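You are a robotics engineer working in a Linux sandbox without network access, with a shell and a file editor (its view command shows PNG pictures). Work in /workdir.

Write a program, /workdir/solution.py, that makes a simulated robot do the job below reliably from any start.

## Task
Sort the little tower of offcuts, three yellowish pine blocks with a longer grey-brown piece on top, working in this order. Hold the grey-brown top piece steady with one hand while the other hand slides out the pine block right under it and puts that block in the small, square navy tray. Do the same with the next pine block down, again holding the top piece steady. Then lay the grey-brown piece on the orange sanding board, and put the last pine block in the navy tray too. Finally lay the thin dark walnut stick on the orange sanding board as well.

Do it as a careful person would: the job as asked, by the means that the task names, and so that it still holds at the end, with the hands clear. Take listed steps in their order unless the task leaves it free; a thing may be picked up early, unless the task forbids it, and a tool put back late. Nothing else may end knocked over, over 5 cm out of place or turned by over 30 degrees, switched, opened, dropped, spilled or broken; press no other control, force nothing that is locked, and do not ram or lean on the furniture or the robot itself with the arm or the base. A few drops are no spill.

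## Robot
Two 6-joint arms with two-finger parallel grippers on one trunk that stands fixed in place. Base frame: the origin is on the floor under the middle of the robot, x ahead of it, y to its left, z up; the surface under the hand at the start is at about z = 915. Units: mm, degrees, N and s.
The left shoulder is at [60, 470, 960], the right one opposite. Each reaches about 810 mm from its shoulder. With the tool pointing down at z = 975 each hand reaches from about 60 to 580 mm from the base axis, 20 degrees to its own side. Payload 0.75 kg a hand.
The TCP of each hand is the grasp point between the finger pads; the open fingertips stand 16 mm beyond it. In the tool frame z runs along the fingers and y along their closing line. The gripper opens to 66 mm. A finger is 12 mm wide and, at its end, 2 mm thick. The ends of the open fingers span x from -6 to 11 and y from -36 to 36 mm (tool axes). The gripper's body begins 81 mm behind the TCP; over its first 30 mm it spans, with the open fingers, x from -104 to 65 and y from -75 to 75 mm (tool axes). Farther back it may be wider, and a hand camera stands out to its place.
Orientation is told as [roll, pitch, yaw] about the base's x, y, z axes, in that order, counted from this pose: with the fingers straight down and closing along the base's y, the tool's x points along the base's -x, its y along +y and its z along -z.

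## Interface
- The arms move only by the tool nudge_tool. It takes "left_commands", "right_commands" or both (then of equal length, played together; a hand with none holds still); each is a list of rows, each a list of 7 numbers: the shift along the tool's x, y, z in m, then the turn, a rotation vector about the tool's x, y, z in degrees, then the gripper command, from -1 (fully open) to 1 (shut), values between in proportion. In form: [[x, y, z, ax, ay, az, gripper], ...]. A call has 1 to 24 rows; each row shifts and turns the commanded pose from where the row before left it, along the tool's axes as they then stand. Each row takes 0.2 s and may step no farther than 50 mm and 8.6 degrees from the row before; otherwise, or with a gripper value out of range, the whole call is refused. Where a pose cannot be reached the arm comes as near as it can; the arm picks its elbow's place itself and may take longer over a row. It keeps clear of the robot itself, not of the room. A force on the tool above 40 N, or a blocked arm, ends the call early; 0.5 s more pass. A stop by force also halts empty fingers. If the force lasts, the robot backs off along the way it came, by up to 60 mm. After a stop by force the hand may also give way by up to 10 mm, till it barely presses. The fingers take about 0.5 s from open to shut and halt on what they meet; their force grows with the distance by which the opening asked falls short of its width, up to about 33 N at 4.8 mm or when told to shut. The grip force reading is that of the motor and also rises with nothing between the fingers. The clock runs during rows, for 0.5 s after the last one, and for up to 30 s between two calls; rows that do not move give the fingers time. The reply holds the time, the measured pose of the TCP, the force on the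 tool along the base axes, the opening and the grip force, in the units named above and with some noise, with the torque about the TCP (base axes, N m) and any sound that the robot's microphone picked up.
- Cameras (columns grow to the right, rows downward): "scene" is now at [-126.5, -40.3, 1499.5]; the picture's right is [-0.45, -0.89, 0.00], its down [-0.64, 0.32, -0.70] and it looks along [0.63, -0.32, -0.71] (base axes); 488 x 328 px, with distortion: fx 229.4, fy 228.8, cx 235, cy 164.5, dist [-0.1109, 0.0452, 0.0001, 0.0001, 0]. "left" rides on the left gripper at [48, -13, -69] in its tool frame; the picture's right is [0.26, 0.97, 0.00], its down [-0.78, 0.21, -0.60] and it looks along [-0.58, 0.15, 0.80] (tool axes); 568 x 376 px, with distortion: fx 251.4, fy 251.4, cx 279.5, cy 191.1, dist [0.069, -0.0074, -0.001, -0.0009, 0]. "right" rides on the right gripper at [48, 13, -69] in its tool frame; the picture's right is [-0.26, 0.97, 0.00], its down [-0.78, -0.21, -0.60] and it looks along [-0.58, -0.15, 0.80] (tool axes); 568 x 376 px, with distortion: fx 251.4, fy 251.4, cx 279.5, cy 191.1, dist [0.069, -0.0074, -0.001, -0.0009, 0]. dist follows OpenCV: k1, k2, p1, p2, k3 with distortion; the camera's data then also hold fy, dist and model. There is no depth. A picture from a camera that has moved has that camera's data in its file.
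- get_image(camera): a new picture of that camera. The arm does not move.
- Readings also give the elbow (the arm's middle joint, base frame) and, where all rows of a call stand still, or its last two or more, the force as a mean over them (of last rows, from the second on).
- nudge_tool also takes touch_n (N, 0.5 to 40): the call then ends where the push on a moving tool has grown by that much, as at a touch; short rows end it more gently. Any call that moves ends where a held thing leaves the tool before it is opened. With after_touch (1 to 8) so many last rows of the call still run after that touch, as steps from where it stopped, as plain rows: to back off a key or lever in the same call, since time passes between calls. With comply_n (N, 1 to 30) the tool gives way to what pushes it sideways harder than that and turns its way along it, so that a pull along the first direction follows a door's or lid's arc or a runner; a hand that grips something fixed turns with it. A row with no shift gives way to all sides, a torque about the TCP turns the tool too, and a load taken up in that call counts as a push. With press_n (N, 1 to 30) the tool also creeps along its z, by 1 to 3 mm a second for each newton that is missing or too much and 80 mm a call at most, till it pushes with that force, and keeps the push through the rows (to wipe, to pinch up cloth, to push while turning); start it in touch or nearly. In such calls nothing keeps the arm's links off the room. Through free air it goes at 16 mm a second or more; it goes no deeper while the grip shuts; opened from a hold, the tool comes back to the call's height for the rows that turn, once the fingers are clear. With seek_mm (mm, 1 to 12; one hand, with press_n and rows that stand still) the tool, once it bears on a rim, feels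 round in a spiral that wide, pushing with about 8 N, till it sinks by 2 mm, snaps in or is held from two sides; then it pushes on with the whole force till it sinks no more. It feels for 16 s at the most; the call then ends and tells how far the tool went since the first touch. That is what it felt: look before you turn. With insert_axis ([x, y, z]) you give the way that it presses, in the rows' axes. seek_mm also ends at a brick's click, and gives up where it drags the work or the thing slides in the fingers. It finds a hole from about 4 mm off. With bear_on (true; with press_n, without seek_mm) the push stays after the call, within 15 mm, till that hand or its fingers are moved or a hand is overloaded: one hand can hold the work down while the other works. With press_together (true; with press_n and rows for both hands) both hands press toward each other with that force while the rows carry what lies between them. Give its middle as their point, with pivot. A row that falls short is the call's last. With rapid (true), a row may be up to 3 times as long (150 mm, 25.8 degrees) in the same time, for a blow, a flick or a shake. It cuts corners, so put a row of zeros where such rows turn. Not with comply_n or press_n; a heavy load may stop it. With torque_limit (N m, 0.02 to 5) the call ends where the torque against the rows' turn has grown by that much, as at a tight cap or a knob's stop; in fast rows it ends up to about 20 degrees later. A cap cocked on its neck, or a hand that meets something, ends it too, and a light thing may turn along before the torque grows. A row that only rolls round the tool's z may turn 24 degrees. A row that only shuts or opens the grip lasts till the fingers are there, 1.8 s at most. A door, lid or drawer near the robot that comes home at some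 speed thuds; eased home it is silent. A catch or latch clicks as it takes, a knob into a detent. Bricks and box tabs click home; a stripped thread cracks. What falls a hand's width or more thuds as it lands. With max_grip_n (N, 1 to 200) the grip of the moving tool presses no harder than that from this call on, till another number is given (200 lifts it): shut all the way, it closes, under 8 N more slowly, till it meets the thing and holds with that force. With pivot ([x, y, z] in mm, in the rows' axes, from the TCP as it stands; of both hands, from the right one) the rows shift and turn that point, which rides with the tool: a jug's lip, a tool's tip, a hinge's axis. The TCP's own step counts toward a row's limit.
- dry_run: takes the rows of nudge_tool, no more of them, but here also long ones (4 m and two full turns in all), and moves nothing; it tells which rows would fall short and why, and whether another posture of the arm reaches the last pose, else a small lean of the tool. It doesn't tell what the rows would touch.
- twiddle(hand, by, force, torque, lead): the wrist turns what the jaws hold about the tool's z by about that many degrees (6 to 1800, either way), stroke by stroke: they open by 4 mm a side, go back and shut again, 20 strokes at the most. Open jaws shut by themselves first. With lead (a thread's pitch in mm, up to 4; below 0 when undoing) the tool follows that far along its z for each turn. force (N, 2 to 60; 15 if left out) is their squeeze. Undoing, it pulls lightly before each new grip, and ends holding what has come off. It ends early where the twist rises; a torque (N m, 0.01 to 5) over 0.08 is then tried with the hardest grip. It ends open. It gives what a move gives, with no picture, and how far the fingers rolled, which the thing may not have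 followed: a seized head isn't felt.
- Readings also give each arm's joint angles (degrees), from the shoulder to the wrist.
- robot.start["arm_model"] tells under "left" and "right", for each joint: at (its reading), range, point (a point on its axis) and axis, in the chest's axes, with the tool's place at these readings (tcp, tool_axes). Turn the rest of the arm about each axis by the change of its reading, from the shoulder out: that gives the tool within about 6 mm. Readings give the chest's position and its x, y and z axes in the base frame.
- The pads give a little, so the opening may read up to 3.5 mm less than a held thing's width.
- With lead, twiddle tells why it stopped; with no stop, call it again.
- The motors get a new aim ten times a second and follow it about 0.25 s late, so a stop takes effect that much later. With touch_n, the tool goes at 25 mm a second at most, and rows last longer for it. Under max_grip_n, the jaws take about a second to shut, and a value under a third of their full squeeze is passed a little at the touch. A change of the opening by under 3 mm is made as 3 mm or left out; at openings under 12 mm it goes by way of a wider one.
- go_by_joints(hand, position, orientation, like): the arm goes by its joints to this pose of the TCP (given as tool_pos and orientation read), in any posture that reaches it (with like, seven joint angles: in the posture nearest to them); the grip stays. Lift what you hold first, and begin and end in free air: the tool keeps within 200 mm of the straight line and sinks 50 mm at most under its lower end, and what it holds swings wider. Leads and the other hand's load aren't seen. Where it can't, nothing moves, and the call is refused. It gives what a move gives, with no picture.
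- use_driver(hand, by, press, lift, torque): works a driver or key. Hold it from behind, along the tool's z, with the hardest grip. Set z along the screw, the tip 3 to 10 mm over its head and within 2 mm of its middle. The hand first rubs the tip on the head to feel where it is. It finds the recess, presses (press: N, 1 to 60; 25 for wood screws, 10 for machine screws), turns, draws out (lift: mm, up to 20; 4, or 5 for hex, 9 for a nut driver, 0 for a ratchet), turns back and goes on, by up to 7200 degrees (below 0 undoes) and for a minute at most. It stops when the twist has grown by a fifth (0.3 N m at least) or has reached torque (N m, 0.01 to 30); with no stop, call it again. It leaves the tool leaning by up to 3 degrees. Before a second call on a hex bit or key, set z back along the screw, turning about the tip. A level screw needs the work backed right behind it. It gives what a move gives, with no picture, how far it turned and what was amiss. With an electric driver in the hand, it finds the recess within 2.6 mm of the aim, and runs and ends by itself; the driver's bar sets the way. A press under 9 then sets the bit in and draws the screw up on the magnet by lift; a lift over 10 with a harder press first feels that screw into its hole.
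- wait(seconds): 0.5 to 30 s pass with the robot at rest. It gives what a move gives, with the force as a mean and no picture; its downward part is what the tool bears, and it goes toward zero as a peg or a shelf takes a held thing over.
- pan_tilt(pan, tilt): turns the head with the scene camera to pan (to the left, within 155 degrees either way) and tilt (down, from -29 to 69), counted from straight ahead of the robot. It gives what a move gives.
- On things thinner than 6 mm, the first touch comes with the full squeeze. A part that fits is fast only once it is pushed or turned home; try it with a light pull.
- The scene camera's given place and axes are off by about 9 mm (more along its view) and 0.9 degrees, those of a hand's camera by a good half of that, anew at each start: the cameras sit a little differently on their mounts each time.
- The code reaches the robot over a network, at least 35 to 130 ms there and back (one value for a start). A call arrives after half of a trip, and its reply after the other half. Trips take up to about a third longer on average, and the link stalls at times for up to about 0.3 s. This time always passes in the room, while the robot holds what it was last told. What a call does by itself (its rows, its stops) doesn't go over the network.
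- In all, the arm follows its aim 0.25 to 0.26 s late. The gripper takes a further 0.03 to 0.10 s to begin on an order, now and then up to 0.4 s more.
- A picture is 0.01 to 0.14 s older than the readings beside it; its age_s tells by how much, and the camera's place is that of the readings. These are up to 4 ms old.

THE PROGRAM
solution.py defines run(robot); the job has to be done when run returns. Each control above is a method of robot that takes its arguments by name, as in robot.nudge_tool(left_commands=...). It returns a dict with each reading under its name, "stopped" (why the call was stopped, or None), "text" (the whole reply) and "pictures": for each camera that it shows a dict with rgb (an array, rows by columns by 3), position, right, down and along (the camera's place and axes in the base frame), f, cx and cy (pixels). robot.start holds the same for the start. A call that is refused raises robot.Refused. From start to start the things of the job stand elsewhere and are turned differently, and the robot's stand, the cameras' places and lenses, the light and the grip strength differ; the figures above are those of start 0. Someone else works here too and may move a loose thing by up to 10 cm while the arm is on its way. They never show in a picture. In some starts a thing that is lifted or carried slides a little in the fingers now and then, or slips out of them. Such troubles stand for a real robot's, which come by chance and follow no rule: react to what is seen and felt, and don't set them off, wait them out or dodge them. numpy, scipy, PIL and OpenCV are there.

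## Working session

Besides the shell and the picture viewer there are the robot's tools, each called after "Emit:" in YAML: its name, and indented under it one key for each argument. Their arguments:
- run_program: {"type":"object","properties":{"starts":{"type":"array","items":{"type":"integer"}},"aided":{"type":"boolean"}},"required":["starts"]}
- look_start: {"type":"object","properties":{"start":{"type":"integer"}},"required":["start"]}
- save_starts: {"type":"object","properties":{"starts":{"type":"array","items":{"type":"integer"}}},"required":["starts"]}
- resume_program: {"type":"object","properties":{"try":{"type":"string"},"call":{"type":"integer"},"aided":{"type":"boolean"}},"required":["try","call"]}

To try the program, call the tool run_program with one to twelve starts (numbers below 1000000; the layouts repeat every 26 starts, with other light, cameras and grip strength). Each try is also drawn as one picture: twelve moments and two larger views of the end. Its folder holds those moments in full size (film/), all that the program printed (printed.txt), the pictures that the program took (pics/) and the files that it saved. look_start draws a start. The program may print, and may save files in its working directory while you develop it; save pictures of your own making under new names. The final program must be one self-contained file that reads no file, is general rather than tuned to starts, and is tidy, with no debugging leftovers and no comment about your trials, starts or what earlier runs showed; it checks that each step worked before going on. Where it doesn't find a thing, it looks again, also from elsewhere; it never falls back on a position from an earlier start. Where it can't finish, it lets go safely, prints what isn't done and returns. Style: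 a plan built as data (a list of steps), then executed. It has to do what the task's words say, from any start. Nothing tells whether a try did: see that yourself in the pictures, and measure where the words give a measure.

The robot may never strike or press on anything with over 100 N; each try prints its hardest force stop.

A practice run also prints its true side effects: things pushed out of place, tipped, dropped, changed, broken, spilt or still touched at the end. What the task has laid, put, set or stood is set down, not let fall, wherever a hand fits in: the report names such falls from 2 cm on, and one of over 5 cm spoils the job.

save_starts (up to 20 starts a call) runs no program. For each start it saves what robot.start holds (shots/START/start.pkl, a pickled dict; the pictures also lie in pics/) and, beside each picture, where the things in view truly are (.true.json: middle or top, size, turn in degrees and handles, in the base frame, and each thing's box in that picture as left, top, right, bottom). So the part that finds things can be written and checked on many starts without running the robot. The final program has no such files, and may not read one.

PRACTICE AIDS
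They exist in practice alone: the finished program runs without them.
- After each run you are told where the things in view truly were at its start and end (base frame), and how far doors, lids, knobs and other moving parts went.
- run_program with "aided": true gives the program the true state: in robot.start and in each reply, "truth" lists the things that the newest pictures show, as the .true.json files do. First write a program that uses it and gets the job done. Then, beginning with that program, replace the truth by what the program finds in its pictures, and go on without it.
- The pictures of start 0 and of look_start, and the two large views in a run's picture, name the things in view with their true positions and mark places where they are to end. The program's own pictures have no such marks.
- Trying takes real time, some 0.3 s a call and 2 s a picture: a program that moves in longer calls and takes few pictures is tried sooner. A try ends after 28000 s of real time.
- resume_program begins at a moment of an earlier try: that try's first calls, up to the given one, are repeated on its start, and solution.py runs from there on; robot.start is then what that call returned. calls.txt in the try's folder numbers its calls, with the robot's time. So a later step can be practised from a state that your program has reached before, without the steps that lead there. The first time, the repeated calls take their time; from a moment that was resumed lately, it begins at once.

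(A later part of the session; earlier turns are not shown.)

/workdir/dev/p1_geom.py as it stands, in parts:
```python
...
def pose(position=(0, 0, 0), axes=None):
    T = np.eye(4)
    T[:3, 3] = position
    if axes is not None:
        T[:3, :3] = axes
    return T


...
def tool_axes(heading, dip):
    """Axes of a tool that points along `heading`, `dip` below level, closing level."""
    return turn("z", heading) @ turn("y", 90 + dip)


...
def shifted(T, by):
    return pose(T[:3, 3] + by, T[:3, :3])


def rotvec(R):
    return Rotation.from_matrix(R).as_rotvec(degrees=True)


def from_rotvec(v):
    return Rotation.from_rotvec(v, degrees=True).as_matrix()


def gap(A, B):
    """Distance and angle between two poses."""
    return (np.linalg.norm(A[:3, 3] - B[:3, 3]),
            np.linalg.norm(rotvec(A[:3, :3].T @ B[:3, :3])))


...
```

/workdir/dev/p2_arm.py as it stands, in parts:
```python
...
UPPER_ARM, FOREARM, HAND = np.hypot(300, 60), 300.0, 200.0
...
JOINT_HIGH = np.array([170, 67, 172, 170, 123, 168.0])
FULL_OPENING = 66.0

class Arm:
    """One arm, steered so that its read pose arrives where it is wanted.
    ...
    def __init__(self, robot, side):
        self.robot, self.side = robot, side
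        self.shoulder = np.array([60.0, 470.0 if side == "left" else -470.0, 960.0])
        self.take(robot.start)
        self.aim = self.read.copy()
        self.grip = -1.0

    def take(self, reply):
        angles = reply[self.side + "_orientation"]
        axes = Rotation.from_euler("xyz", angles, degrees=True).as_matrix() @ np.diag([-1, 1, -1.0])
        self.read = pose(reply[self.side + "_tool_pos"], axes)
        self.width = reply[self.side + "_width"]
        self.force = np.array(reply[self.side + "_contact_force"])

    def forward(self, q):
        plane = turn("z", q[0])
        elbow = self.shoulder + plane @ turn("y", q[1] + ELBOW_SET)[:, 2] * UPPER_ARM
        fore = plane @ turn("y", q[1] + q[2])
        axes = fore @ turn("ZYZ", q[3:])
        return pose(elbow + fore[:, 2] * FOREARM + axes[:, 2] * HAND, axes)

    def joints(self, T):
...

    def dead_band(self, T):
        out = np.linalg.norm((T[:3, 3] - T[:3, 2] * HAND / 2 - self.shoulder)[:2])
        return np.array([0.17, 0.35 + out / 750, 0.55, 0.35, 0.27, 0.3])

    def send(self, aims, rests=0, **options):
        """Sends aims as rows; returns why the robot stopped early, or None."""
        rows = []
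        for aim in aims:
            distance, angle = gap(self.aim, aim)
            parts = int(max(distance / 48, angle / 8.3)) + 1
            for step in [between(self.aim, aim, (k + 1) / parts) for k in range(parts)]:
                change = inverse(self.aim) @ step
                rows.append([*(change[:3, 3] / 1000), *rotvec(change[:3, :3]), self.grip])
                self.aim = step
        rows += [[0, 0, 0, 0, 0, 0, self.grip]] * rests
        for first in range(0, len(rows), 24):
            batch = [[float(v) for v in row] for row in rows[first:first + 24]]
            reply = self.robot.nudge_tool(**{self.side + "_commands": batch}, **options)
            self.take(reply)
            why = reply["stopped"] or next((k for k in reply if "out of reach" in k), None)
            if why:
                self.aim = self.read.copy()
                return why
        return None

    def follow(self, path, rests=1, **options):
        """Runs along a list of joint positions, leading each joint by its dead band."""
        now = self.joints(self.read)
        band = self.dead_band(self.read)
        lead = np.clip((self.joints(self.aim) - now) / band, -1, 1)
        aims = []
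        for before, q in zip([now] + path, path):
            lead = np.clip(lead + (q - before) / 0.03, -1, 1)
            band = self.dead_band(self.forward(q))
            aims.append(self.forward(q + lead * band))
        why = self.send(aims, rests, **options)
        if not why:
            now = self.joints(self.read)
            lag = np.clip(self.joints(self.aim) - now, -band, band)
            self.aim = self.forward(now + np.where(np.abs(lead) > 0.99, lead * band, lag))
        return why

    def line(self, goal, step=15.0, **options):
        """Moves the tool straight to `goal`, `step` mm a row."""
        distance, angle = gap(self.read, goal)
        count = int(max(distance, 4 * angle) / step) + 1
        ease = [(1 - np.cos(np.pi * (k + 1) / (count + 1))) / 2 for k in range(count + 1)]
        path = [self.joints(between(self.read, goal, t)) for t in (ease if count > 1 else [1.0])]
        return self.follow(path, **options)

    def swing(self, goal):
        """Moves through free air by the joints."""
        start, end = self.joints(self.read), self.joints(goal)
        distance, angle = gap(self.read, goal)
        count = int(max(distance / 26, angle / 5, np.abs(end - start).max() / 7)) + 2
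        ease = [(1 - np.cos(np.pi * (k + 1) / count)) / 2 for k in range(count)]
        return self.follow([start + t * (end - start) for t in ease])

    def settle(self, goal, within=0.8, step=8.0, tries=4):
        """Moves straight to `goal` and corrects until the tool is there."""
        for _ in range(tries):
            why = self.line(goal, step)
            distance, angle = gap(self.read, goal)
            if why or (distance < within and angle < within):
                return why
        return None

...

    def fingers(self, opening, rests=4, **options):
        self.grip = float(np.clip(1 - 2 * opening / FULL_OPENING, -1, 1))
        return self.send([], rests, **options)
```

View /workdir/v/a.png

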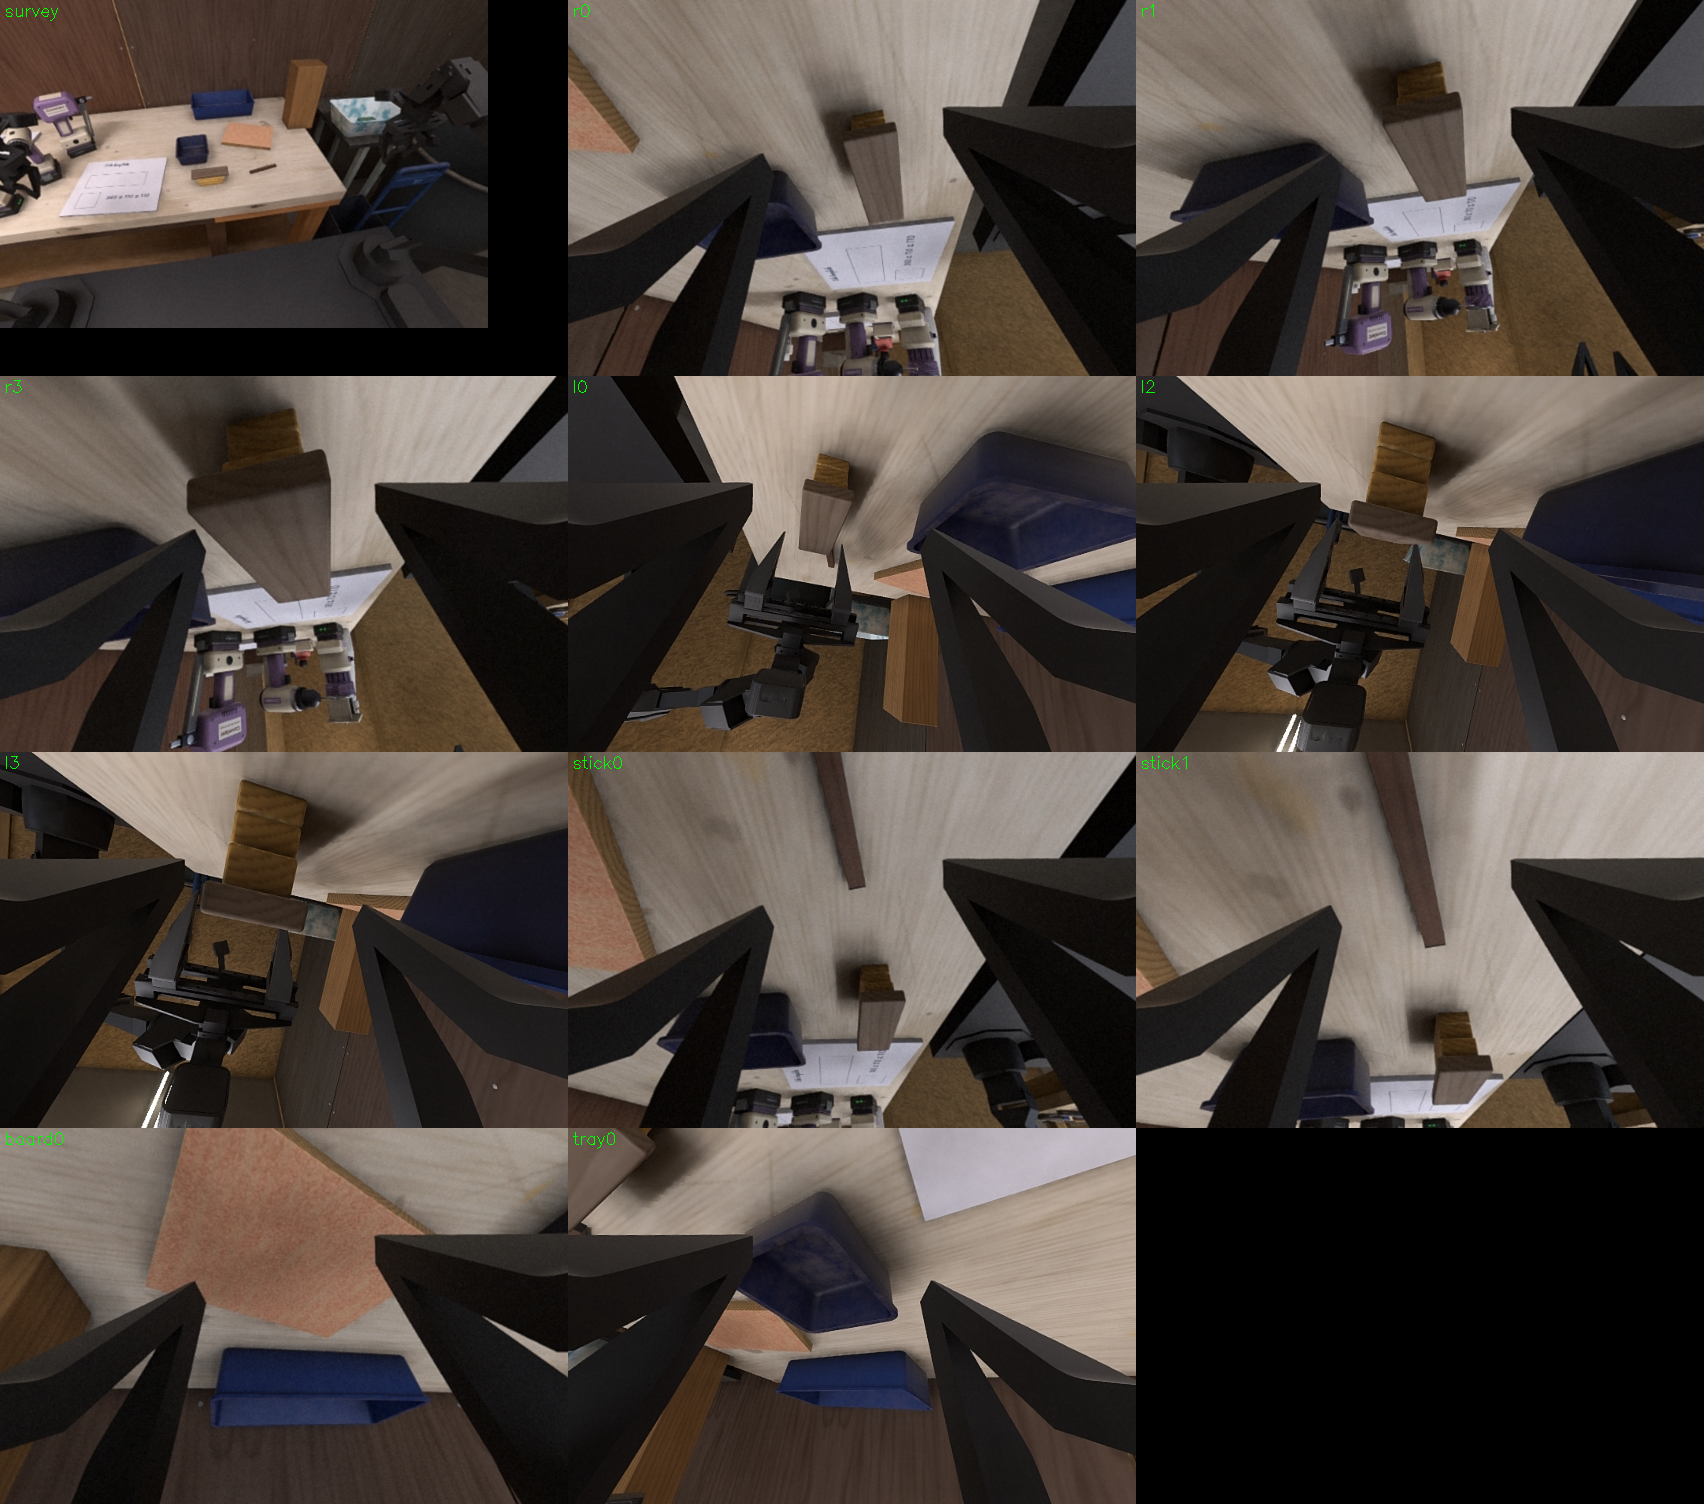

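```bash
cd /workdir; python3 -c "
import pickle,numpy as np
np.set_printoptions(precision=2,suppress=True,linewidth=200,floatmode='fixed',sign=' ')
q0,D,log=pickle.load(open('runs/007_start1/log.pkl','rb'))
for i,(t,qc,qm,F) in enumerate(log):
    if t=='tri' and (i<10 or i>44): continue
    print(t,'%.1f'%((qc-q0)/D)[0],(qm-q0)*np.sign(D),((qm-qc)*np.sign(D))[:3])
"
```

```text
go 0.0 [-0.12 -0.65  0.51  0.39  0.51 -0.39] [-0.12 -0.65  0.51]
tri 1.8 [ 0.55  1.06  0.44  0.19  0.80  1.09] [ 0.10 -0.74 -0.82]
tri 2.0 [ 0.56  1.30  0.55  0.26  0.83  1.20] [ 0.06 -0.70 -0.85]
tri 1.8 [ 0.57  1.32  0.53  0.20  0.74  1.28] [ 0.12 -0.48 -0.73]
tri 1.6 [ 0.59  1.36  0.65  0.28  0.85  1.23] [ 0.19 -0.24 -0.47]
tri 1.4 [ 0.60  1.28  0.62  0.32  0.85  0.89] [ 0.25 -0.12 -0.36]
tri 1.2 [ 0.61  1.30  0.63  0.32  0.88  0.81] [ 0.31  0.10 -0.21]
tri 1.0 [ 0.59  1.30  0.69  0.48  0.87  0.55] [ 0.34  0.30 -0.01]
tri 0.8 [ 0.55  1.27  0.67  0.48  0.84  0.48] [ 0.35  0.47  0.11]
tri 0.6 [ 0.46  1.36  0.68 -0.01  0.76  0.37] [ 0.31  0.76  0.26]
tri 0.4 [ 0.47  1.35  0.64 -0.03  0.76  0.41] [ 0.37  0.95  0.36]
tri 0.2 [ 0.46  1.37  0.71  0.17  0.84  0.20] [ 0.41  1.17  0.57]
tri 0.0 [ 0.46  1.25  0.22 -0.42  0.65  0.32] [ 0.46  1.25  0.22]
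tri -0.2 [ 0.40  0.86 -0.00 -0.33  0.60  0.25] [ 0.45  1.06  0.14]
tri -0.4 [ 0.22  0.85  0.04 -0.34  0.48  0.09] [ 0.32  1.25  0.32]
tri -0.6 [ 0.15  0.62 -0.10 -0.46  0.39  0.01] [ 0.30  1.22  0.32]
tri -0.8 [ 0.14  0.40 -0.16 -0.31  0.49 -0.11] [ 0.34  1.20  0.40]
tri -1.0 [ 0.12  0.20 -0.42 -0.63  0.47 -0.07] [ 0.37  1.20  0.28]
tri -1.2 [ 0.06 -0.02 -0.54 -0.65  0.27 -0.25] [ 0.36  1.18  0.30]
tri -1.4 [ 0.04 -0.12 -0.52 -0.56  0.31 -0.49] [ 0.39  1.28  0.46]
tri -1.6 [-0.02 -0.36 -0.90 -1.30  0.01 -0.13] [ 0.38  1.24  0.22]
tri -1.8 [-0.03 -0.60 -1.02 -1.22  0.01 -0.23] [ 0.42  1.20  0.24]
tri -2.0 [-0.09 -0.82 -1.18 -1.33 -0.03 -0.10] [ 0.41  1.18  0.22]
tri -1.8 [-0.10 -0.84 -1.22 -1.34 -0.03 -0.14] [ 0.35  0.96  0.04]
tri -1.6 [-0.09 -0.85 -1.23 -1.33 -0.02 -0.13] [ 0.31  0.75 -0.11]
tri -1.4 [-0.12 -0.87 -1.21 -1.20 -0.07 -0.26] [ 0.23  0.53 -0.23]
tri -1.2 [-0.12 -0.88 -1.20 -1.18 -0.06 -0.29] [ 0.18  0.32 -0.36]
tri -1.0 [-0.10 -0.90 -1.24 -1.32 -0.05 -0.08] [ 0.15  0.10 -0.54]
tri -0.8 [-0.10 -0.90 -1.18 -0.74 -0.04 -0.17] [ 0.10 -0.10 -0.62]
tri -0.6 [-0.11 -0.89 -1.18 -0.87 -0.07  0.14] [ 0.04 -0.29 -0.76]
tri -0.4 [-0.12 -0.91 -1.11 -0.95 -0.06  0.26] [-0.02 -0.51 -0.83]
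tri -0.2 [-0.04 -0.87 -0.88 -0.75  0.13  0.12] [ 0.01 -0.67 -0.74]
tri 0.0 [-0.04 -0.72 -0.90 -0.75  0.06  0.20] [-0.04 -0.72 -0.90]
tri 0.2 [-0.02 -0.70 -0.68 -0.23  0.07  0.03] [-0.07 -0.90 -0.82]
tri 0.4 [ 0.08 -0.43 -0.61 -0.31  0.17  0.41] [-0.02 -0.83 -0.89]
tri 0.6 [ 0.11 -0.18 -0.45 -0.25  0.14  0.45] [-0.04 -0.78 -0.87]
hold 2.0 [ 0.63  1.44  0.73  0.29  0.87  1.28] [ 0.13 -0.56 -0.67]
hold 2.0 [ 0.64  1.46  0.85  0.36  0.90  1.22] [ 0.14 -0.54 -0.55]
hold 2.0 [ 0.66  1.53  0.91  0.25  0.94  1.35] [ 0.16 -0.47 -0.49]
jump 1.0 [ 0.60  1.50  0.92  0.46  0.78  0.21] [ 0.35  0.50  0.22]
jump 1.0 [ 0.59  1.49  0.90  0.45  0.77  0.22] [ 0.34  0.49  0.20]
jump -0.2 [ 0.36  1.05  0.33 -0.01  0.50  0.11] [ 0.41  1.25  0.47]
jump -0.2 [ 0.29  0.93  0.13 -0.09  0.44  0.10] [ 0.34  1.13  0.27]
jump -0.2 [ 0.30  0.95  0.16 -0.05  0.55  0.08] [ 0.35  1.15  0.30]
jump 2.2 [ 0.46  1.42  0.55  0.23  0.62  1.13] [-0.09 -0.78 -0.99]
jump 2.2 [ 0.48  1.50  0.63  0.24  0.64  1.13] [-0.07 -0.70 -0.91]
jump -0.5 [ 0.27  0.70 -0.08 -0.36  0.37  0.34] [ 0.39  1.20  0.27]
jump -0.5 [ 0.27  0.61 -0.21 -0.51  0.41  0.41] [ 0.39  1.11  0.14]
jump 2.5 [ 0.51  1.69  1.01  0.69  0.83  0.77] [-0.12 -0.81 -0.74]
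jump 2.5 [ 0.53  1.77  1.11  0.70  0.84  0.82] [-0.10 -0.73 -0.64]
jump -1.0 [ 0.16  0.16 -0.64 -0.95  0.25  0.48] [ 0.41  1.16  0.06]
jump -1.0 [ 0.12  0.03 -0.75 -0.99  0.15  0.37] [ 0.37  1.03 -0.05]
jump 3.0 [ 0.46  2.13  1.30  0.87  0.84  0.91] [-0.29 -0.87 -0.80]
jump 3.0 [ 0.53  2.29  1.48  0.93  0.98  0.98] [-0.22 -0.71 -0.62]
ramp -0.2 [ 0.35  1.06  0.47  0.37  0.59 -0.32] [ 0.40  1.26  0.61]
ramp -0.2 [ 0.35  1.02  0.42  0.36  0.59 -0.30] [ 0.40  1.22  0.56]
ramp 2.2 [ 0.45  1.37  0.68  0.52  0.75  1.10] [-0.10 -0.83 -0.86]
ramp 2.2 [ 0.47  1.41  0.81  0.54  0.69  1.03] [-0.08 -0.79 -0.73]
ramp -0.5 [ 0.24  0.67  0.03 -0.14  0.41 -0.15] [ 0.36  1.17  0.38]
ramp -0.5 [ 0.23  0.57 -0.11 -0.33  0.33 -0.01] [ 0.36  1.07  0.24]
ramp 2.5 [ 0.66  1.76  1.00  0.56  0.97  0.99] [ 0.03 -0.74 -0.75]
ramp 2.5 [ 0.67  1.80  1.08  0.60  0.98  0.94] [ 0.04 -0.70 -0.67]
ramp -1.0 [ 0.17  0.16 -0.33 -0.44  0.40 -0.16] [ 0.42  1.16  0.37]
ramp -1.0 [ 0.13  0.08 -0.43 -0.51  0.27 -0.17] [ 0.38  1.08  0.27]
ramp 3.0 [ 0.82  2.55  1.63  0.89  1.38  1.38] [ 0.07 -0.45 -0.47]
ramp 3.0 [ 0.82  2.58  1.69  0.92  1.39  1.34] [ 0.07 -0.42 -0.41]
creep 1.6 [ 0.74  2.52  1.47  0.59  1.15  0.72] [ 0.34  0.92  0.35]
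creep 1.6 [ 0.70  2.40  1.29  0.53  1.10  0.76] [ 0.30  0.80  0.17]
creep 1.6 [ 0.64  2.27  1.16  0.47  0.96  0.78] [ 0.24  0.67  0.04]
```

```bash
cd /workdir; python3 - <<'EOF'
s=open('dev/p2_arm.py').read()
a=s.index('    def dead_band'); b=s.index('    def send'); c=s.index('    def follow'); d=s.index('    def line'); e=s.index('    def settle'); f=s.index('    def fingers')
s=s[:a]+'''    def leads(self, T):
        """How far the aim must lead each joint to move it backward and forward."""
        out = np.linalg.norm((T[:3, 3] - T[:3, 2] * HAND / 2 - self.shoulder)[:2])
        sag = np.clip((out - 250) / 300, 0, 1.4)
        return self.learned + [[-0.2, -0.9 - 0.75 * sag, -0.75 - 0.3 * sag, -0.35, -0.3, -0.35],
                               [0.2, 0.75, 0.3, 0.35, 0.3, 0.35]]

'''+s[b:c]+'''    def follow(self, path, caution=0.0, rests=1, **options):
        """Runs along a list of joint positions and learns from where it ends."""
        start = self.joints(self.read)
        way, aims = np.zeros(6), []
        for before, q in zip([start] + path, path):
            way = np.clip(way + (q - before) / 0.04, -1, 1)
            back, forth = self.leads(self.forward(q))
            share = way * np.where(way * self.way > 0.9, 1, 1 - caution)
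            aims.append(self.forward(q + (forth + back) / 2 + share * (forth - back) / 2))
        why = self.send(aims, rests, **options)
        if why:
            return why
        end = self.joints(self.read)
        surprise = self.joints(self.aim) - end - self.leads(self.read)
        for j in np.flatnonzero(np.abs(way) > 0.9):
            side = int(way[j] > 0)
            if abs(end[j] - start[j]) > 0.12:
                change = np.clip(surprise[side, j], -0.6, 0.6)
                self.learned[side, j] += 0.55 * change
                self.learned[1 - side, j] += 0.15 * change
            elif surprise[side, j] * way[j] > 0:
                self.learned[side, j] += min(abs(surprise[side, j]), 0.3) * way[j]
        self.way = way
        return None

'''+s[d:e]+'''    def trim(self, goal, slack):
        """One small correction, by those joints that are likeliest to improve things."""
        now = self.joints(self.read)
        here = self.forward(now)

        def miss(T):
            return np.r_[T[:3, 3] - here[:3, 3], rotvec(T[:3, :3] @ here[:3, :3].T) * slack]

        J = np.column_stack([miss(self.forward(now + 0.1 * e)) * 10 for e in np.eye(6)])
        scatter = (np.linalg.norm(J, axis=0) * JOINT_SCATTER) ** 2
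        options = []
        for used in map(np.array, itertools.product([False, True], repeat=6)):
            if used.any():
                change = np.zeros(6)
                change[used] = np.linalg.lstsq(J[:, used], miss(goal), rcond=None)[0]
                options.append((np.sum((J @ change - miss(goal)) ** 2) + scatter[used].sum(), change))
        change = min(options, key=lambda option: option[0])[1]
        return self.follow([now + change / 2, now + change], caution=0.25)

    def settle(self, goal, within=1.0, step=8.0, tries=7):
        """Moves straight to `goal`, corrects until the tool is there, and rests."""
        for attempt in range(tries):
            distance, angle = gap(self.read, goal)
            if distance < within and angle < 1.2 * within:
                break
            far = distance > 5 or angle > 2.5
            why = self.line(goal, step) if far else self.trim(goal, 0.6)
            if why:
                return why
        return self.relax()

    def relax(self):
        """Takes the lead off the joints, so that the arm does not creep on."""
        return self.follow([self.joints(self.read)], rests=0)

'''+s[f:]
s=s.replace('''        self.grip = -1.0
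''','''        self.grip = -1.0
        self.learned = np.zeros((2, 6))
        self.way = np.zeros(6)
''').replace('FULL_OPENING = 66.0','JOINT_SCATTER = np.array([0.06, 0.12, 0.13, 0.18, 0.08, 0.15])\nFULL_OPENING = 66.0')
open('dev/p2_arm.py','w').write(s)
EOF
cat > dev/e5.py <<'EOF'
np.set_printoptions(precision=1,suppress=True,linewidth=200)
def run(robot):
    L=Arm(robot,'left');R=Arm(robot,'right');f=open('log.txt','w');rng=np.random.default_rng(1)
    n=[0]; s0=Arm.send
    def send(self,*a,**k): n[0]+=1; return s0(self,*a,**k)
    Arm.send=send
    L.swing(pose([230,400,1180],tool_axes(-20,90)))
    for a,c,ax in((L,[370,150,1030],tool_axes(-90,26)),(R,[420,-60,1030],tool_axes(90,55)),(L,[560,90,1040],tool_axes(-40,58))):
        a.swing(pose(c,ax)); first=[];last=[];cn=[]
        for k in range(10):
            T=pose(c+rng.uniform(-1,1,3)*[15,4][k%2],from_rotvec(rng.uniform(-1.5,1.5,3))@ax)
            a.line(T,8); first.append(gap(a.read,T)[0]); n[0]=0
            a.settle(T); last.append(gap(a.read,T)[0]); cn.append(n[0])
        p=a.read.copy(); a.take(robot.wait(seconds=20))
        print(a.side,np.array(first),np.array(last),cn,'drift',a.read[:3,3]-p[:3,3],file=f)
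        print('   ',np.round(a.learned*10).astype(int).tolist(),file=f)
        if a is L and c[0]<400:
            T0=a.read.copy();e=[]
            for k in range(1,9):
                T=shifted(T0,[0,15*k,0]); a.line(T,5); e.append(a.read[:3,3]-T[:3,3])
            print('pull',np.array(e).T,file=f)
        if a is R: R.swing(pose([200,-450,1180],tool_axes(10,90)))
    f.close()
EOF
cat dev/p1_geom.py dev/p2_arm.py dev/e5.py > solution.py
```

```text
(no output)
```

Emit:
run_program:
  starts: [7,8]
  aided: true

```text
start 7: the program ran to its end; ended at 233 s after 136 calls; force stops 0; side effects: none; picture: runs/008_start7/film.png
truly, at the start (base frame, mm): grey offcut middle [420.0, 100.0, 966.0], turned -90.0 degrees; pine offcut middle [420.0, 100.0, 951.0], turned -90.0 degrees; small navy tray top [593.0, 174.0, 918.0], turned -165.0 degrees; pine offcut middle [420.0, 100.0, 934.0], turned -90.0 degrees; orange sanding board middle [623.0, -55.0, 924.0], turned 90.0 degrees; pine offcut middle [420.0, 100.0, 921.0], turned -90.0 degrees; short walnut trim middle [357.0, -180.0, 920.0], turned 130.0 degrees; small navy tray middle [593.0, 174.0, 942.0], turned -165.0 degrees; thin side template middle [460.0, 442.0, 919.0], turned -94.0 degrees
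truly, at the end (base frame, mm): grey offcut middle [420.0, 100.0, 966.0], turned -90.0 degrees; pine offcut middle [420.0, 100.0, 951.0], turned -90.0 degrees; small navy tray top [593.0, 174.0, 918.0], turned -165.0 degrees; pine offcut middle [420.0, 100.0, 934.0], turned -90.0 degrees; orange sanding board middle [623.0, -55.0, 924.0], turned 90.0 degrees; pine offcut middle [420.0, 100.0, 921.0], turned -90.0 degrees; short walnut trim middle [357.0, -180.0, 920.0], turned 130.0 degrees; small navy tray middle [593.0, 174.0, 942.0], turned -165.0 degrees; thin side template middle [460.0, 442.0, 919.0], turned -94.0 degrees; blue parts tray middle [920.0, 0.0, 954.0], turned -90.0 degrees
truly, parts that move: drill chuck turns from 0 (shut) to 360 (open) degrees: 0 at the start, 0 to 0 on the way, 0 at the end

start 8: the program ran to its end; ended at 236 s after 138 calls; force stops 0; side effects: none; picture: runs/008_start8/film.png
truly, at the start (base frame, mm): grey offcut middle [420.0, 0.0, 966.0], turned -90.0 degrees; pine offcut middle [420.0, 0.0, 951.0], turned -90.0 degrees; small navy tray top [582.0, 37.0, 918.0], turned -1.0 degrees; pine offcut middle [420.0, 0.0, 934.0], turned -90.0 degrees; orange sanding board middle [694.0, -203.0, 924.0], turned 81.0 degrees; pine offcut middle [420.0, 0.0, 921.0], turned -90.0 degrees; short walnut trim middle [333.0, -225.0, 920.0], turned -81.0 degrees; small navy tray middle [582.0, 37.0, 942.0], turned -1.0 degrees; thin side template middle [460.0, 342.0, 919.0], turned -94.0 degrees
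truly, at the end (base frame, mm): grey offcut middle [420.0, 0.0, 966.0], turned -90.0 degrees; pine offcut middle [420.0, 0.0, 951.0], turned -90.0 degrees; small navy tray top [582.0, 37.0, 918.0], turned -1.0 degrees; pine offcut middle [420.0, 0.0, 934.0], turned -90.0 degrees; orange sanding board middle [694.0, -203.0, 924.0], turned 81.0 degrees; pine offcut middle [420.0, 0.0, 921.0], turned -90.0 degrees; short walnut trim middle [333.0, -225.0, 920.0], turned -81.0 degrees; small navy tray middle [582.0, 37.0, 942.0], turned -1.0 degrees; thin side template middle [460.0, 342.0, 919.0], turned -94.0 degrees; blue parts tray middle [920.0, -100.0, 954.0], turned -90.0 degrees
truly, parts that move: drill chuck turns from 0 (shut) to 360 (open) degrees: 0 at the start, 0 to 0 on the way, 0 at the end; drill trigger slides from 0 (shut) to 8 (open) mm: -0 at the start, -0 to -0 on the way, -0 at the end
```

```bash
cd /workdir; cat runs/008*/log.txt
```

```text
left [1.9 2.6 2.  2.1 1.  1.6 1.4 0.9 2.1 1.7] [1.4 0.5 0.7 0.7 1.6 0.7 0.8 0.9 0.8 0.7] [3, 4, 6, 4, 1, 2, 3, 1, 2, 2] drift [ 0.  -0.2  0.9]
    [[0, 1, 3, 3, -2, 0], [-1, -1, -1, 1, -2, -4]]
pull [[ 0.1 -0.5  0.3 -0.2  0.1  0.1  0.6 -1.1]
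 [-0.6  0.3  0.8 -0.4 -0.8  0.6 -0.4  0.7]
 [-0.6 -0.5  0.2 -0.1  0.7 -0.4  0.4 -1.7]]
right [1.6 4.1 1.3 1.4 2.1 1.4 2.1 1.3 0.6 1.8] [1.1 0.6 0.9 0.7 1.  0.4 0.8 0.6 0.5 0.8] [3, 2, 4, 2, 4, 2, 2, 2, 1, 4] drift [-0.5 -0.6  1.1]
    [[2, -3, 8, 0, -3, 4], [2, -3, 2, -4, -4, 1]]
left [2.1 2.5 0.6 3.7 1.4 1.7 1.1 3.  2.  2. ] [0.2 1.3 1.1 3.3 0.7 0.5 0.8 0.7 0.8 0.5] [2, 3, 1, 5, 5, 3, 5, 2, 2, 7] drift [ 0.6 -0.6  2.4]
    [[0, -5, 14, 6, -6, 2], [-1, -7, 5, 0, -6, -3]]
left [2.  1.9 2.1 1.2 1.5 1.7 0.7 0.9 1.  1.1] [0.8 0.5 0.4 1.7 0.8 0.8 0.6 1.  1.1 0.2] [7, 2, 2, 4, 2, 2, 1, 1, 1, 2] drift [-1.1  0.5 -0.1]
    [[-2, 2, 3, 6, -3, -1], [-3, 0, 0, 2, -4, -5]]
pull [[-1.1  0.2 -0.9 -0.8  0.5  1.8  0.4  0.4]
 [ 1.1 -1.5  0.5 -0.6  0.2  0.3 -0.6 -0.4]
 [-2.3  0.7  0.5 -1.1 -0.3  1.3 -0.1 -1.6]]
right [0.4 3.7 1.6 0.7 1.7 2.1 2.  0.4 1.6 1.3] [0.6 1.  0.5 1.2 0.5 0.9 0.9 1.3 1.1 0.8] [1, 5, 3, 1, 2, 3, 2, 1, 4, 2] drift [0.1 0.6 1.3]
    [[3, 1, 6, 0, -1, 3], [1, -2, -2, -2, -5, -1]]
left [0.9 3.8 3.1 1.3 1.3 1.7 2.1 3.2 2.6 1.4] [1.4 1.  1.1 0.8 0.2 0.9 1.5 0.9 0.7 1.1] [1, 8, 6, 2, 3, 2, 5, 6, 6, 4] drift [0.2 1.  0.3]
    [[-1, -1, 9, 5, -5, 2], [0, -4, 3, 3, -2, -1]]
```

```bash
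cd /workdir; cat > dev/e6.py <<'EOF'
np.set_printoptions(precision=2,suppress=True,linewidth=200,floatmode='fixed',sign=' ')
def run(robot):
    f=open('log.txt','w')
    for side,m in(('left',1),('right',-1)):
        a=Arm(robot,side)
        print(side,robot.start[side+'_tool_pos'],robot.start[side+'_orientation'],file=f)
        r=robot.go_by_joints(hand=side,position=[230,400*m,1180],orientation=[0,0,0]); a.take(r)
        print('  gbj',r[side+'_tool_pos'],r[side+'_orientation'],r['time'],r[side+'_contact_force'],file=f)
        a.aim=pose([230,400*m,1180],tool_axes(0,90))
        for c,h,d in(([250,330,1100],-30,85),([370,200,1030],-90,26),([400,150,1030],-60,65),([500,110,1040],-40,60),([570,60,1040],-40,50)):
            q0=a.joints(pose(np.array(c)*[1,m,1],tool_axes(h*m,d))); qs=a.joints(a.aim)
            a.send([a.forward(qs+(q0-qs)*t) for t in np.linspace(0,1,20)[1:]])
            D=np.array([1,1.6,-1.6,1.5,1.5,1.5]);E={1:[],-1:[]};u0=0
            for u in(1,-1,1.2,-1.2,.9,-.9):
                a.send([a.forward(q0+(u0+(u-u0)*t)*D) for t in(.3,.6,.8,.95,1)],1);u0=u
                E[int(np.sign(u))].append(q0+u*D-a.joints(a.read))
            p,n=np.mean(E[1][1:],0),np.mean(E[-1],0);T=a.forward(q0)
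            print('  out %3.0f'%np.linalg.norm((T[:3, 3] - T[:3, 2] * HAND / 2 - a.shoulder)[:2]),'mid',(p+n)/2,'half',abs(p-n)/2,file=f)
        a.swing(pose([230,400*m,1180],tool_axes(0,90)))
    f.close()
EOF
cat dev/p1_geom.py dev/p2_arm.py dev/e6.py > solution.py
```

```text
(no output)
```

Emit:
run_program:
  starts: [7,8]
  aided: true

```text
start 7: the program ran to its end; ended at 162 s after 74 calls; force stops 0; side effects: none; picture: runs/009_start7/film.png
truly, at the start (base frame, mm): grey offcut middle [420.0, 100.0, 966.0], turned -90.0 degrees; pine offcut middle [420.0, 100.0, 951.0], turned -90.0 degrees; small navy tray top [593.0, 174.0, 918.0], turned -165.0 degrees; pine offcut middle [420.0, 100.0, 934.0], turned -90.0 degrees; orange sanding board middle [623.0, -55.0, 924.0], turned 90.0 degrees; pine offcut middle [420.0, 100.0, 921.0], turned -90.0 degrees; short walnut trim middle [357.0, -180.0, 920.0], turned 130.0 degrees; small navy tray middle [593.0, 174.0, 942.0], turned -165.0 degrees; thin side template middle [460.0, 442.0, 919.0], turned -94.0 degrees
truly, at the end (base frame, mm): grey offcut middle [420.0, 100.0, 966.0], turned -90.0 degrees; pine offcut middle [420.0, 100.0, 951.0], turned -90.0 degrees; small navy tray top [593.0, 174.0, 918.0], turned -165.0 degrees; pine offcut middle [420.0, 100.0, 934.0], turned -90.0 degrees; orange sanding board middle [623.0, -55.0, 924.0], turned 90.0 degrees; pine offcut middle [420.0, 100.0, 921.0], turned -90.0 degrees; short walnut trim middle [357.0, -180.0, 920.0], turned 130.0 degrees; thin side template middle [460.0, 442.0, 919.0], turned -94.0 degrees
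truly, parts that move: drill chuck turns from 0 (shut) to 360 (open) degrees: 0 at the start, 0 to 0 on the way, 0 at the end

start 8: the program ran to its end; ended at 163 s after 74 calls; force stops 0; side effects: none; picture: runs/009_start8/film.png
truly, at the start (base frame, mm): grey offcut middle [420.0, 0.0, 966.0], turned -90.0 degrees; pine offcut middle [420.0, 0.0, 951.0], turned -90.0 degrees; small navy tray top [582.0, 37.0, 918.0], turned -1.0 degrees; pine offcut middle [420.0, 0.0, 934.0], turned -90.0 degrees; orange sanding board middle [694.0, -203.0, 924.0], turned 81.0 degrees; pine offcut middle [420.0, 0.0, 921.0], turned -90.0 degrees; short walnut trim middle [333.0, -225.0, 920.0], turned -81.0 degrees; small navy tray middle [582.0, 37.0, 942.0], turned -1.0 degrees; thin side template middle [460.0, 342.0, 919.0], turned -94.0 degrees
truly, at the end (base frame, mm): grey offcut middle [420.0, 0.0, 966.0], turned -90.0 degrees; pine offcut middle [420.0, 0.0, 951.0], turned -90.0 degrees; small navy tray top [582.0, 37.0, 918.0], turned -1.0 degrees; pine offcut middle [420.0, 0.0, 934.0], turned -90.0 degrees; orange sanding board middle [694.0, -203.0, 924.0], turned 81.0 degrees; pine offcut middle [420.0, 0.0, 921.0], turned -90.0 degrees; short walnut trim middle [333.0, -225.0, 920.0], turned -81.0 degrees; thin side template middle [460.0, 342.0, 919.0], turned -94.0 degrees; trim router middle [400.0, 726.0, 1071.0], turned -78.0 degrees; pack two release button middle [513.0, 614.0, 948.0], slid to -0.0 (shut 0.0, open 4.0); cordless drill middle [551.0, 634.0, 1048.0], turned 28.0 degrees; battery pack middle [400.0, 726.0, 940.0], turned -78.0 degrees
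truly, parts that move: drill chuck turns from 0 (shut) to 360 (open) degrees: 0 at the start, 0 to 0 on the way, 0 at the end; drill trigger slides from 0 (shut) to 8 (open) mm: -0 at the start, -0 to -0 on the way, -0 at the end; pack two release button slides from 0 (shut) to 4 (open) mm: -0 at the start, -0 to -0 on the way, -0 at the end
```

```bash
cd /workdir; cat runs/009*/log.txt
```

```text
left [310.4, 171.7, 1156.9] [0.5, 0.3, 0.0]
  gbj [234.7, 398.1, 1177.1] [0.3, 0.6, 0.1] 1.5 [7.8, -4.6, 7.8]
  out 227 mid [-0.21 -0.49 -0.40  0.02  0.03 -0.18] half [ 0.09  0.64  0.35  0.15  0.20  0.23]
  out 359 mid [-0.11 -0.93 -0.38 -0.31 -0.08 -0.13] half [ 0.19  0.94  0.54  0.28  0.28  0.06]
  out 427 mid [-0.04 -1.07 -0.44 -0.10 -0.11  0.06] half [ 0.13  0.96  0.50  0.14  0.36  0.19]
  out 519 mid [-0.09 -1.47 -0.23  0.06 -0.35 -0.10] half [ 0.14  1.21  0.47  0.13  0.26  0.24]
  out 590 mid [-0.13 -1.73 -0.19  0.12 -0.35 -0.17] half [ 0.08  1.14  0.13  0.37  0.02  0.04]
right [263.4, -121.6, 1156.0] [-0.6, 0.3, 0.0]
  gbj [234.8, -397.0, 1177.6] [-0.2, 0.7, 0.1] 82.6 [7.6, 4.9, 9.7]
  out 227 mid [ 0.01 -0.60 -0.32  0.01 -0.08 -0.08] half [ 0.13  0.64  0.48  0.21  0.29  0.22]
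  out 359 mid [ 0.01 -1.00 -0.27  0.38 -0.03 -0.06] half [ 0.19  0.84  0.48  0.16  0.23  0.34]
  out 427 mid [-0.04 -1.21 -0.24  0.05 -0.22 -0.05] half [ 0.09  1.02  0.53  0.17  0.34  0.13]
  out 519 mid [ 0.03 -1.60 -0.23 -0.10 -0.25  0.14] half [ 0.11  1.24  0.59  0.20  0.33  0.20]
  out 590 mid [-0.02 -1.75 -0.28  0.04 -0.26  0.03] half [ 0.09  1.16  0.22  0.37  0.06  0.01]
left [274.7, 94.2, 1156.1] [0.5, 0.4, -0.1]
  gbj [233.1, 398.1, 1177.1] [0.3, 0.9, 0.1] 1.8 [6.7, -3.6, 10.2]
  out 227 mid [-0.01 -0.52 -0.46 -0.02  0.05  0.01] half [ 0.19  0.63  0.45  0.13  0.38  0.23]
  out 359 mid [-0.10 -0.83 -0.29 -0.44 -0.01  0.22] half [ 0.13  0.88  0.39  0.22  0.25  0.27]
  out 427 mid [-0.03 -1.14 -0.47 -0.10  0.02 -0.10] half [ 0.25  0.97  0.44  0.09  0.34  0.21]
  out 519 mid [-0.07 -1.38 -0.39 -0.02 -0.16  0.04] half [ 0.16  1.11  0.30  0.12  0.17  0.24]
  out 590 mid [-0.08 -1.68 -0.00  0.05 -0.61 -0.07] half [ 0.14  1.28  0.43  0.40  0.26  0.11]
right [306.3, -178.4, 1156.9] [-0.4, 0.3, 0.0]
  gbj [234.4, -396.8, 1177.2] [-0.2, 0.7, 0.2] 82.7 [7.1, 4.1, 6.9]
  out 227 mid [-0.01 -0.58 -0.22 -0.02 -0.16  0.00] half [ 0.05  0.65  0.41  0.24  0.17  0.08]
  out 359 mid [-0.03 -0.84 -0.41  0.39  0.06 -0.06] half [ 0.10  0.84  0.41  0.18  0.26  0.19]
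  out 427 mid [-0.11 -1.10 -0.38  0.11 -0.04 -0.13] half [ 0.14  0.93  0.31  0.16  0.14  0.29]
  out 519 mid [ 0.01 -1.46 -0.47 -0.03 -0.09  0.02] half [ 0.15  1.17  0.51  0.15  0.33  0.28]
  out 590 mid [ 0.05 -1.53 -0.71 -0.08  0.08  0.06] half [ 0.10  1.33  0.50  0.33  0.34  0.01]
```

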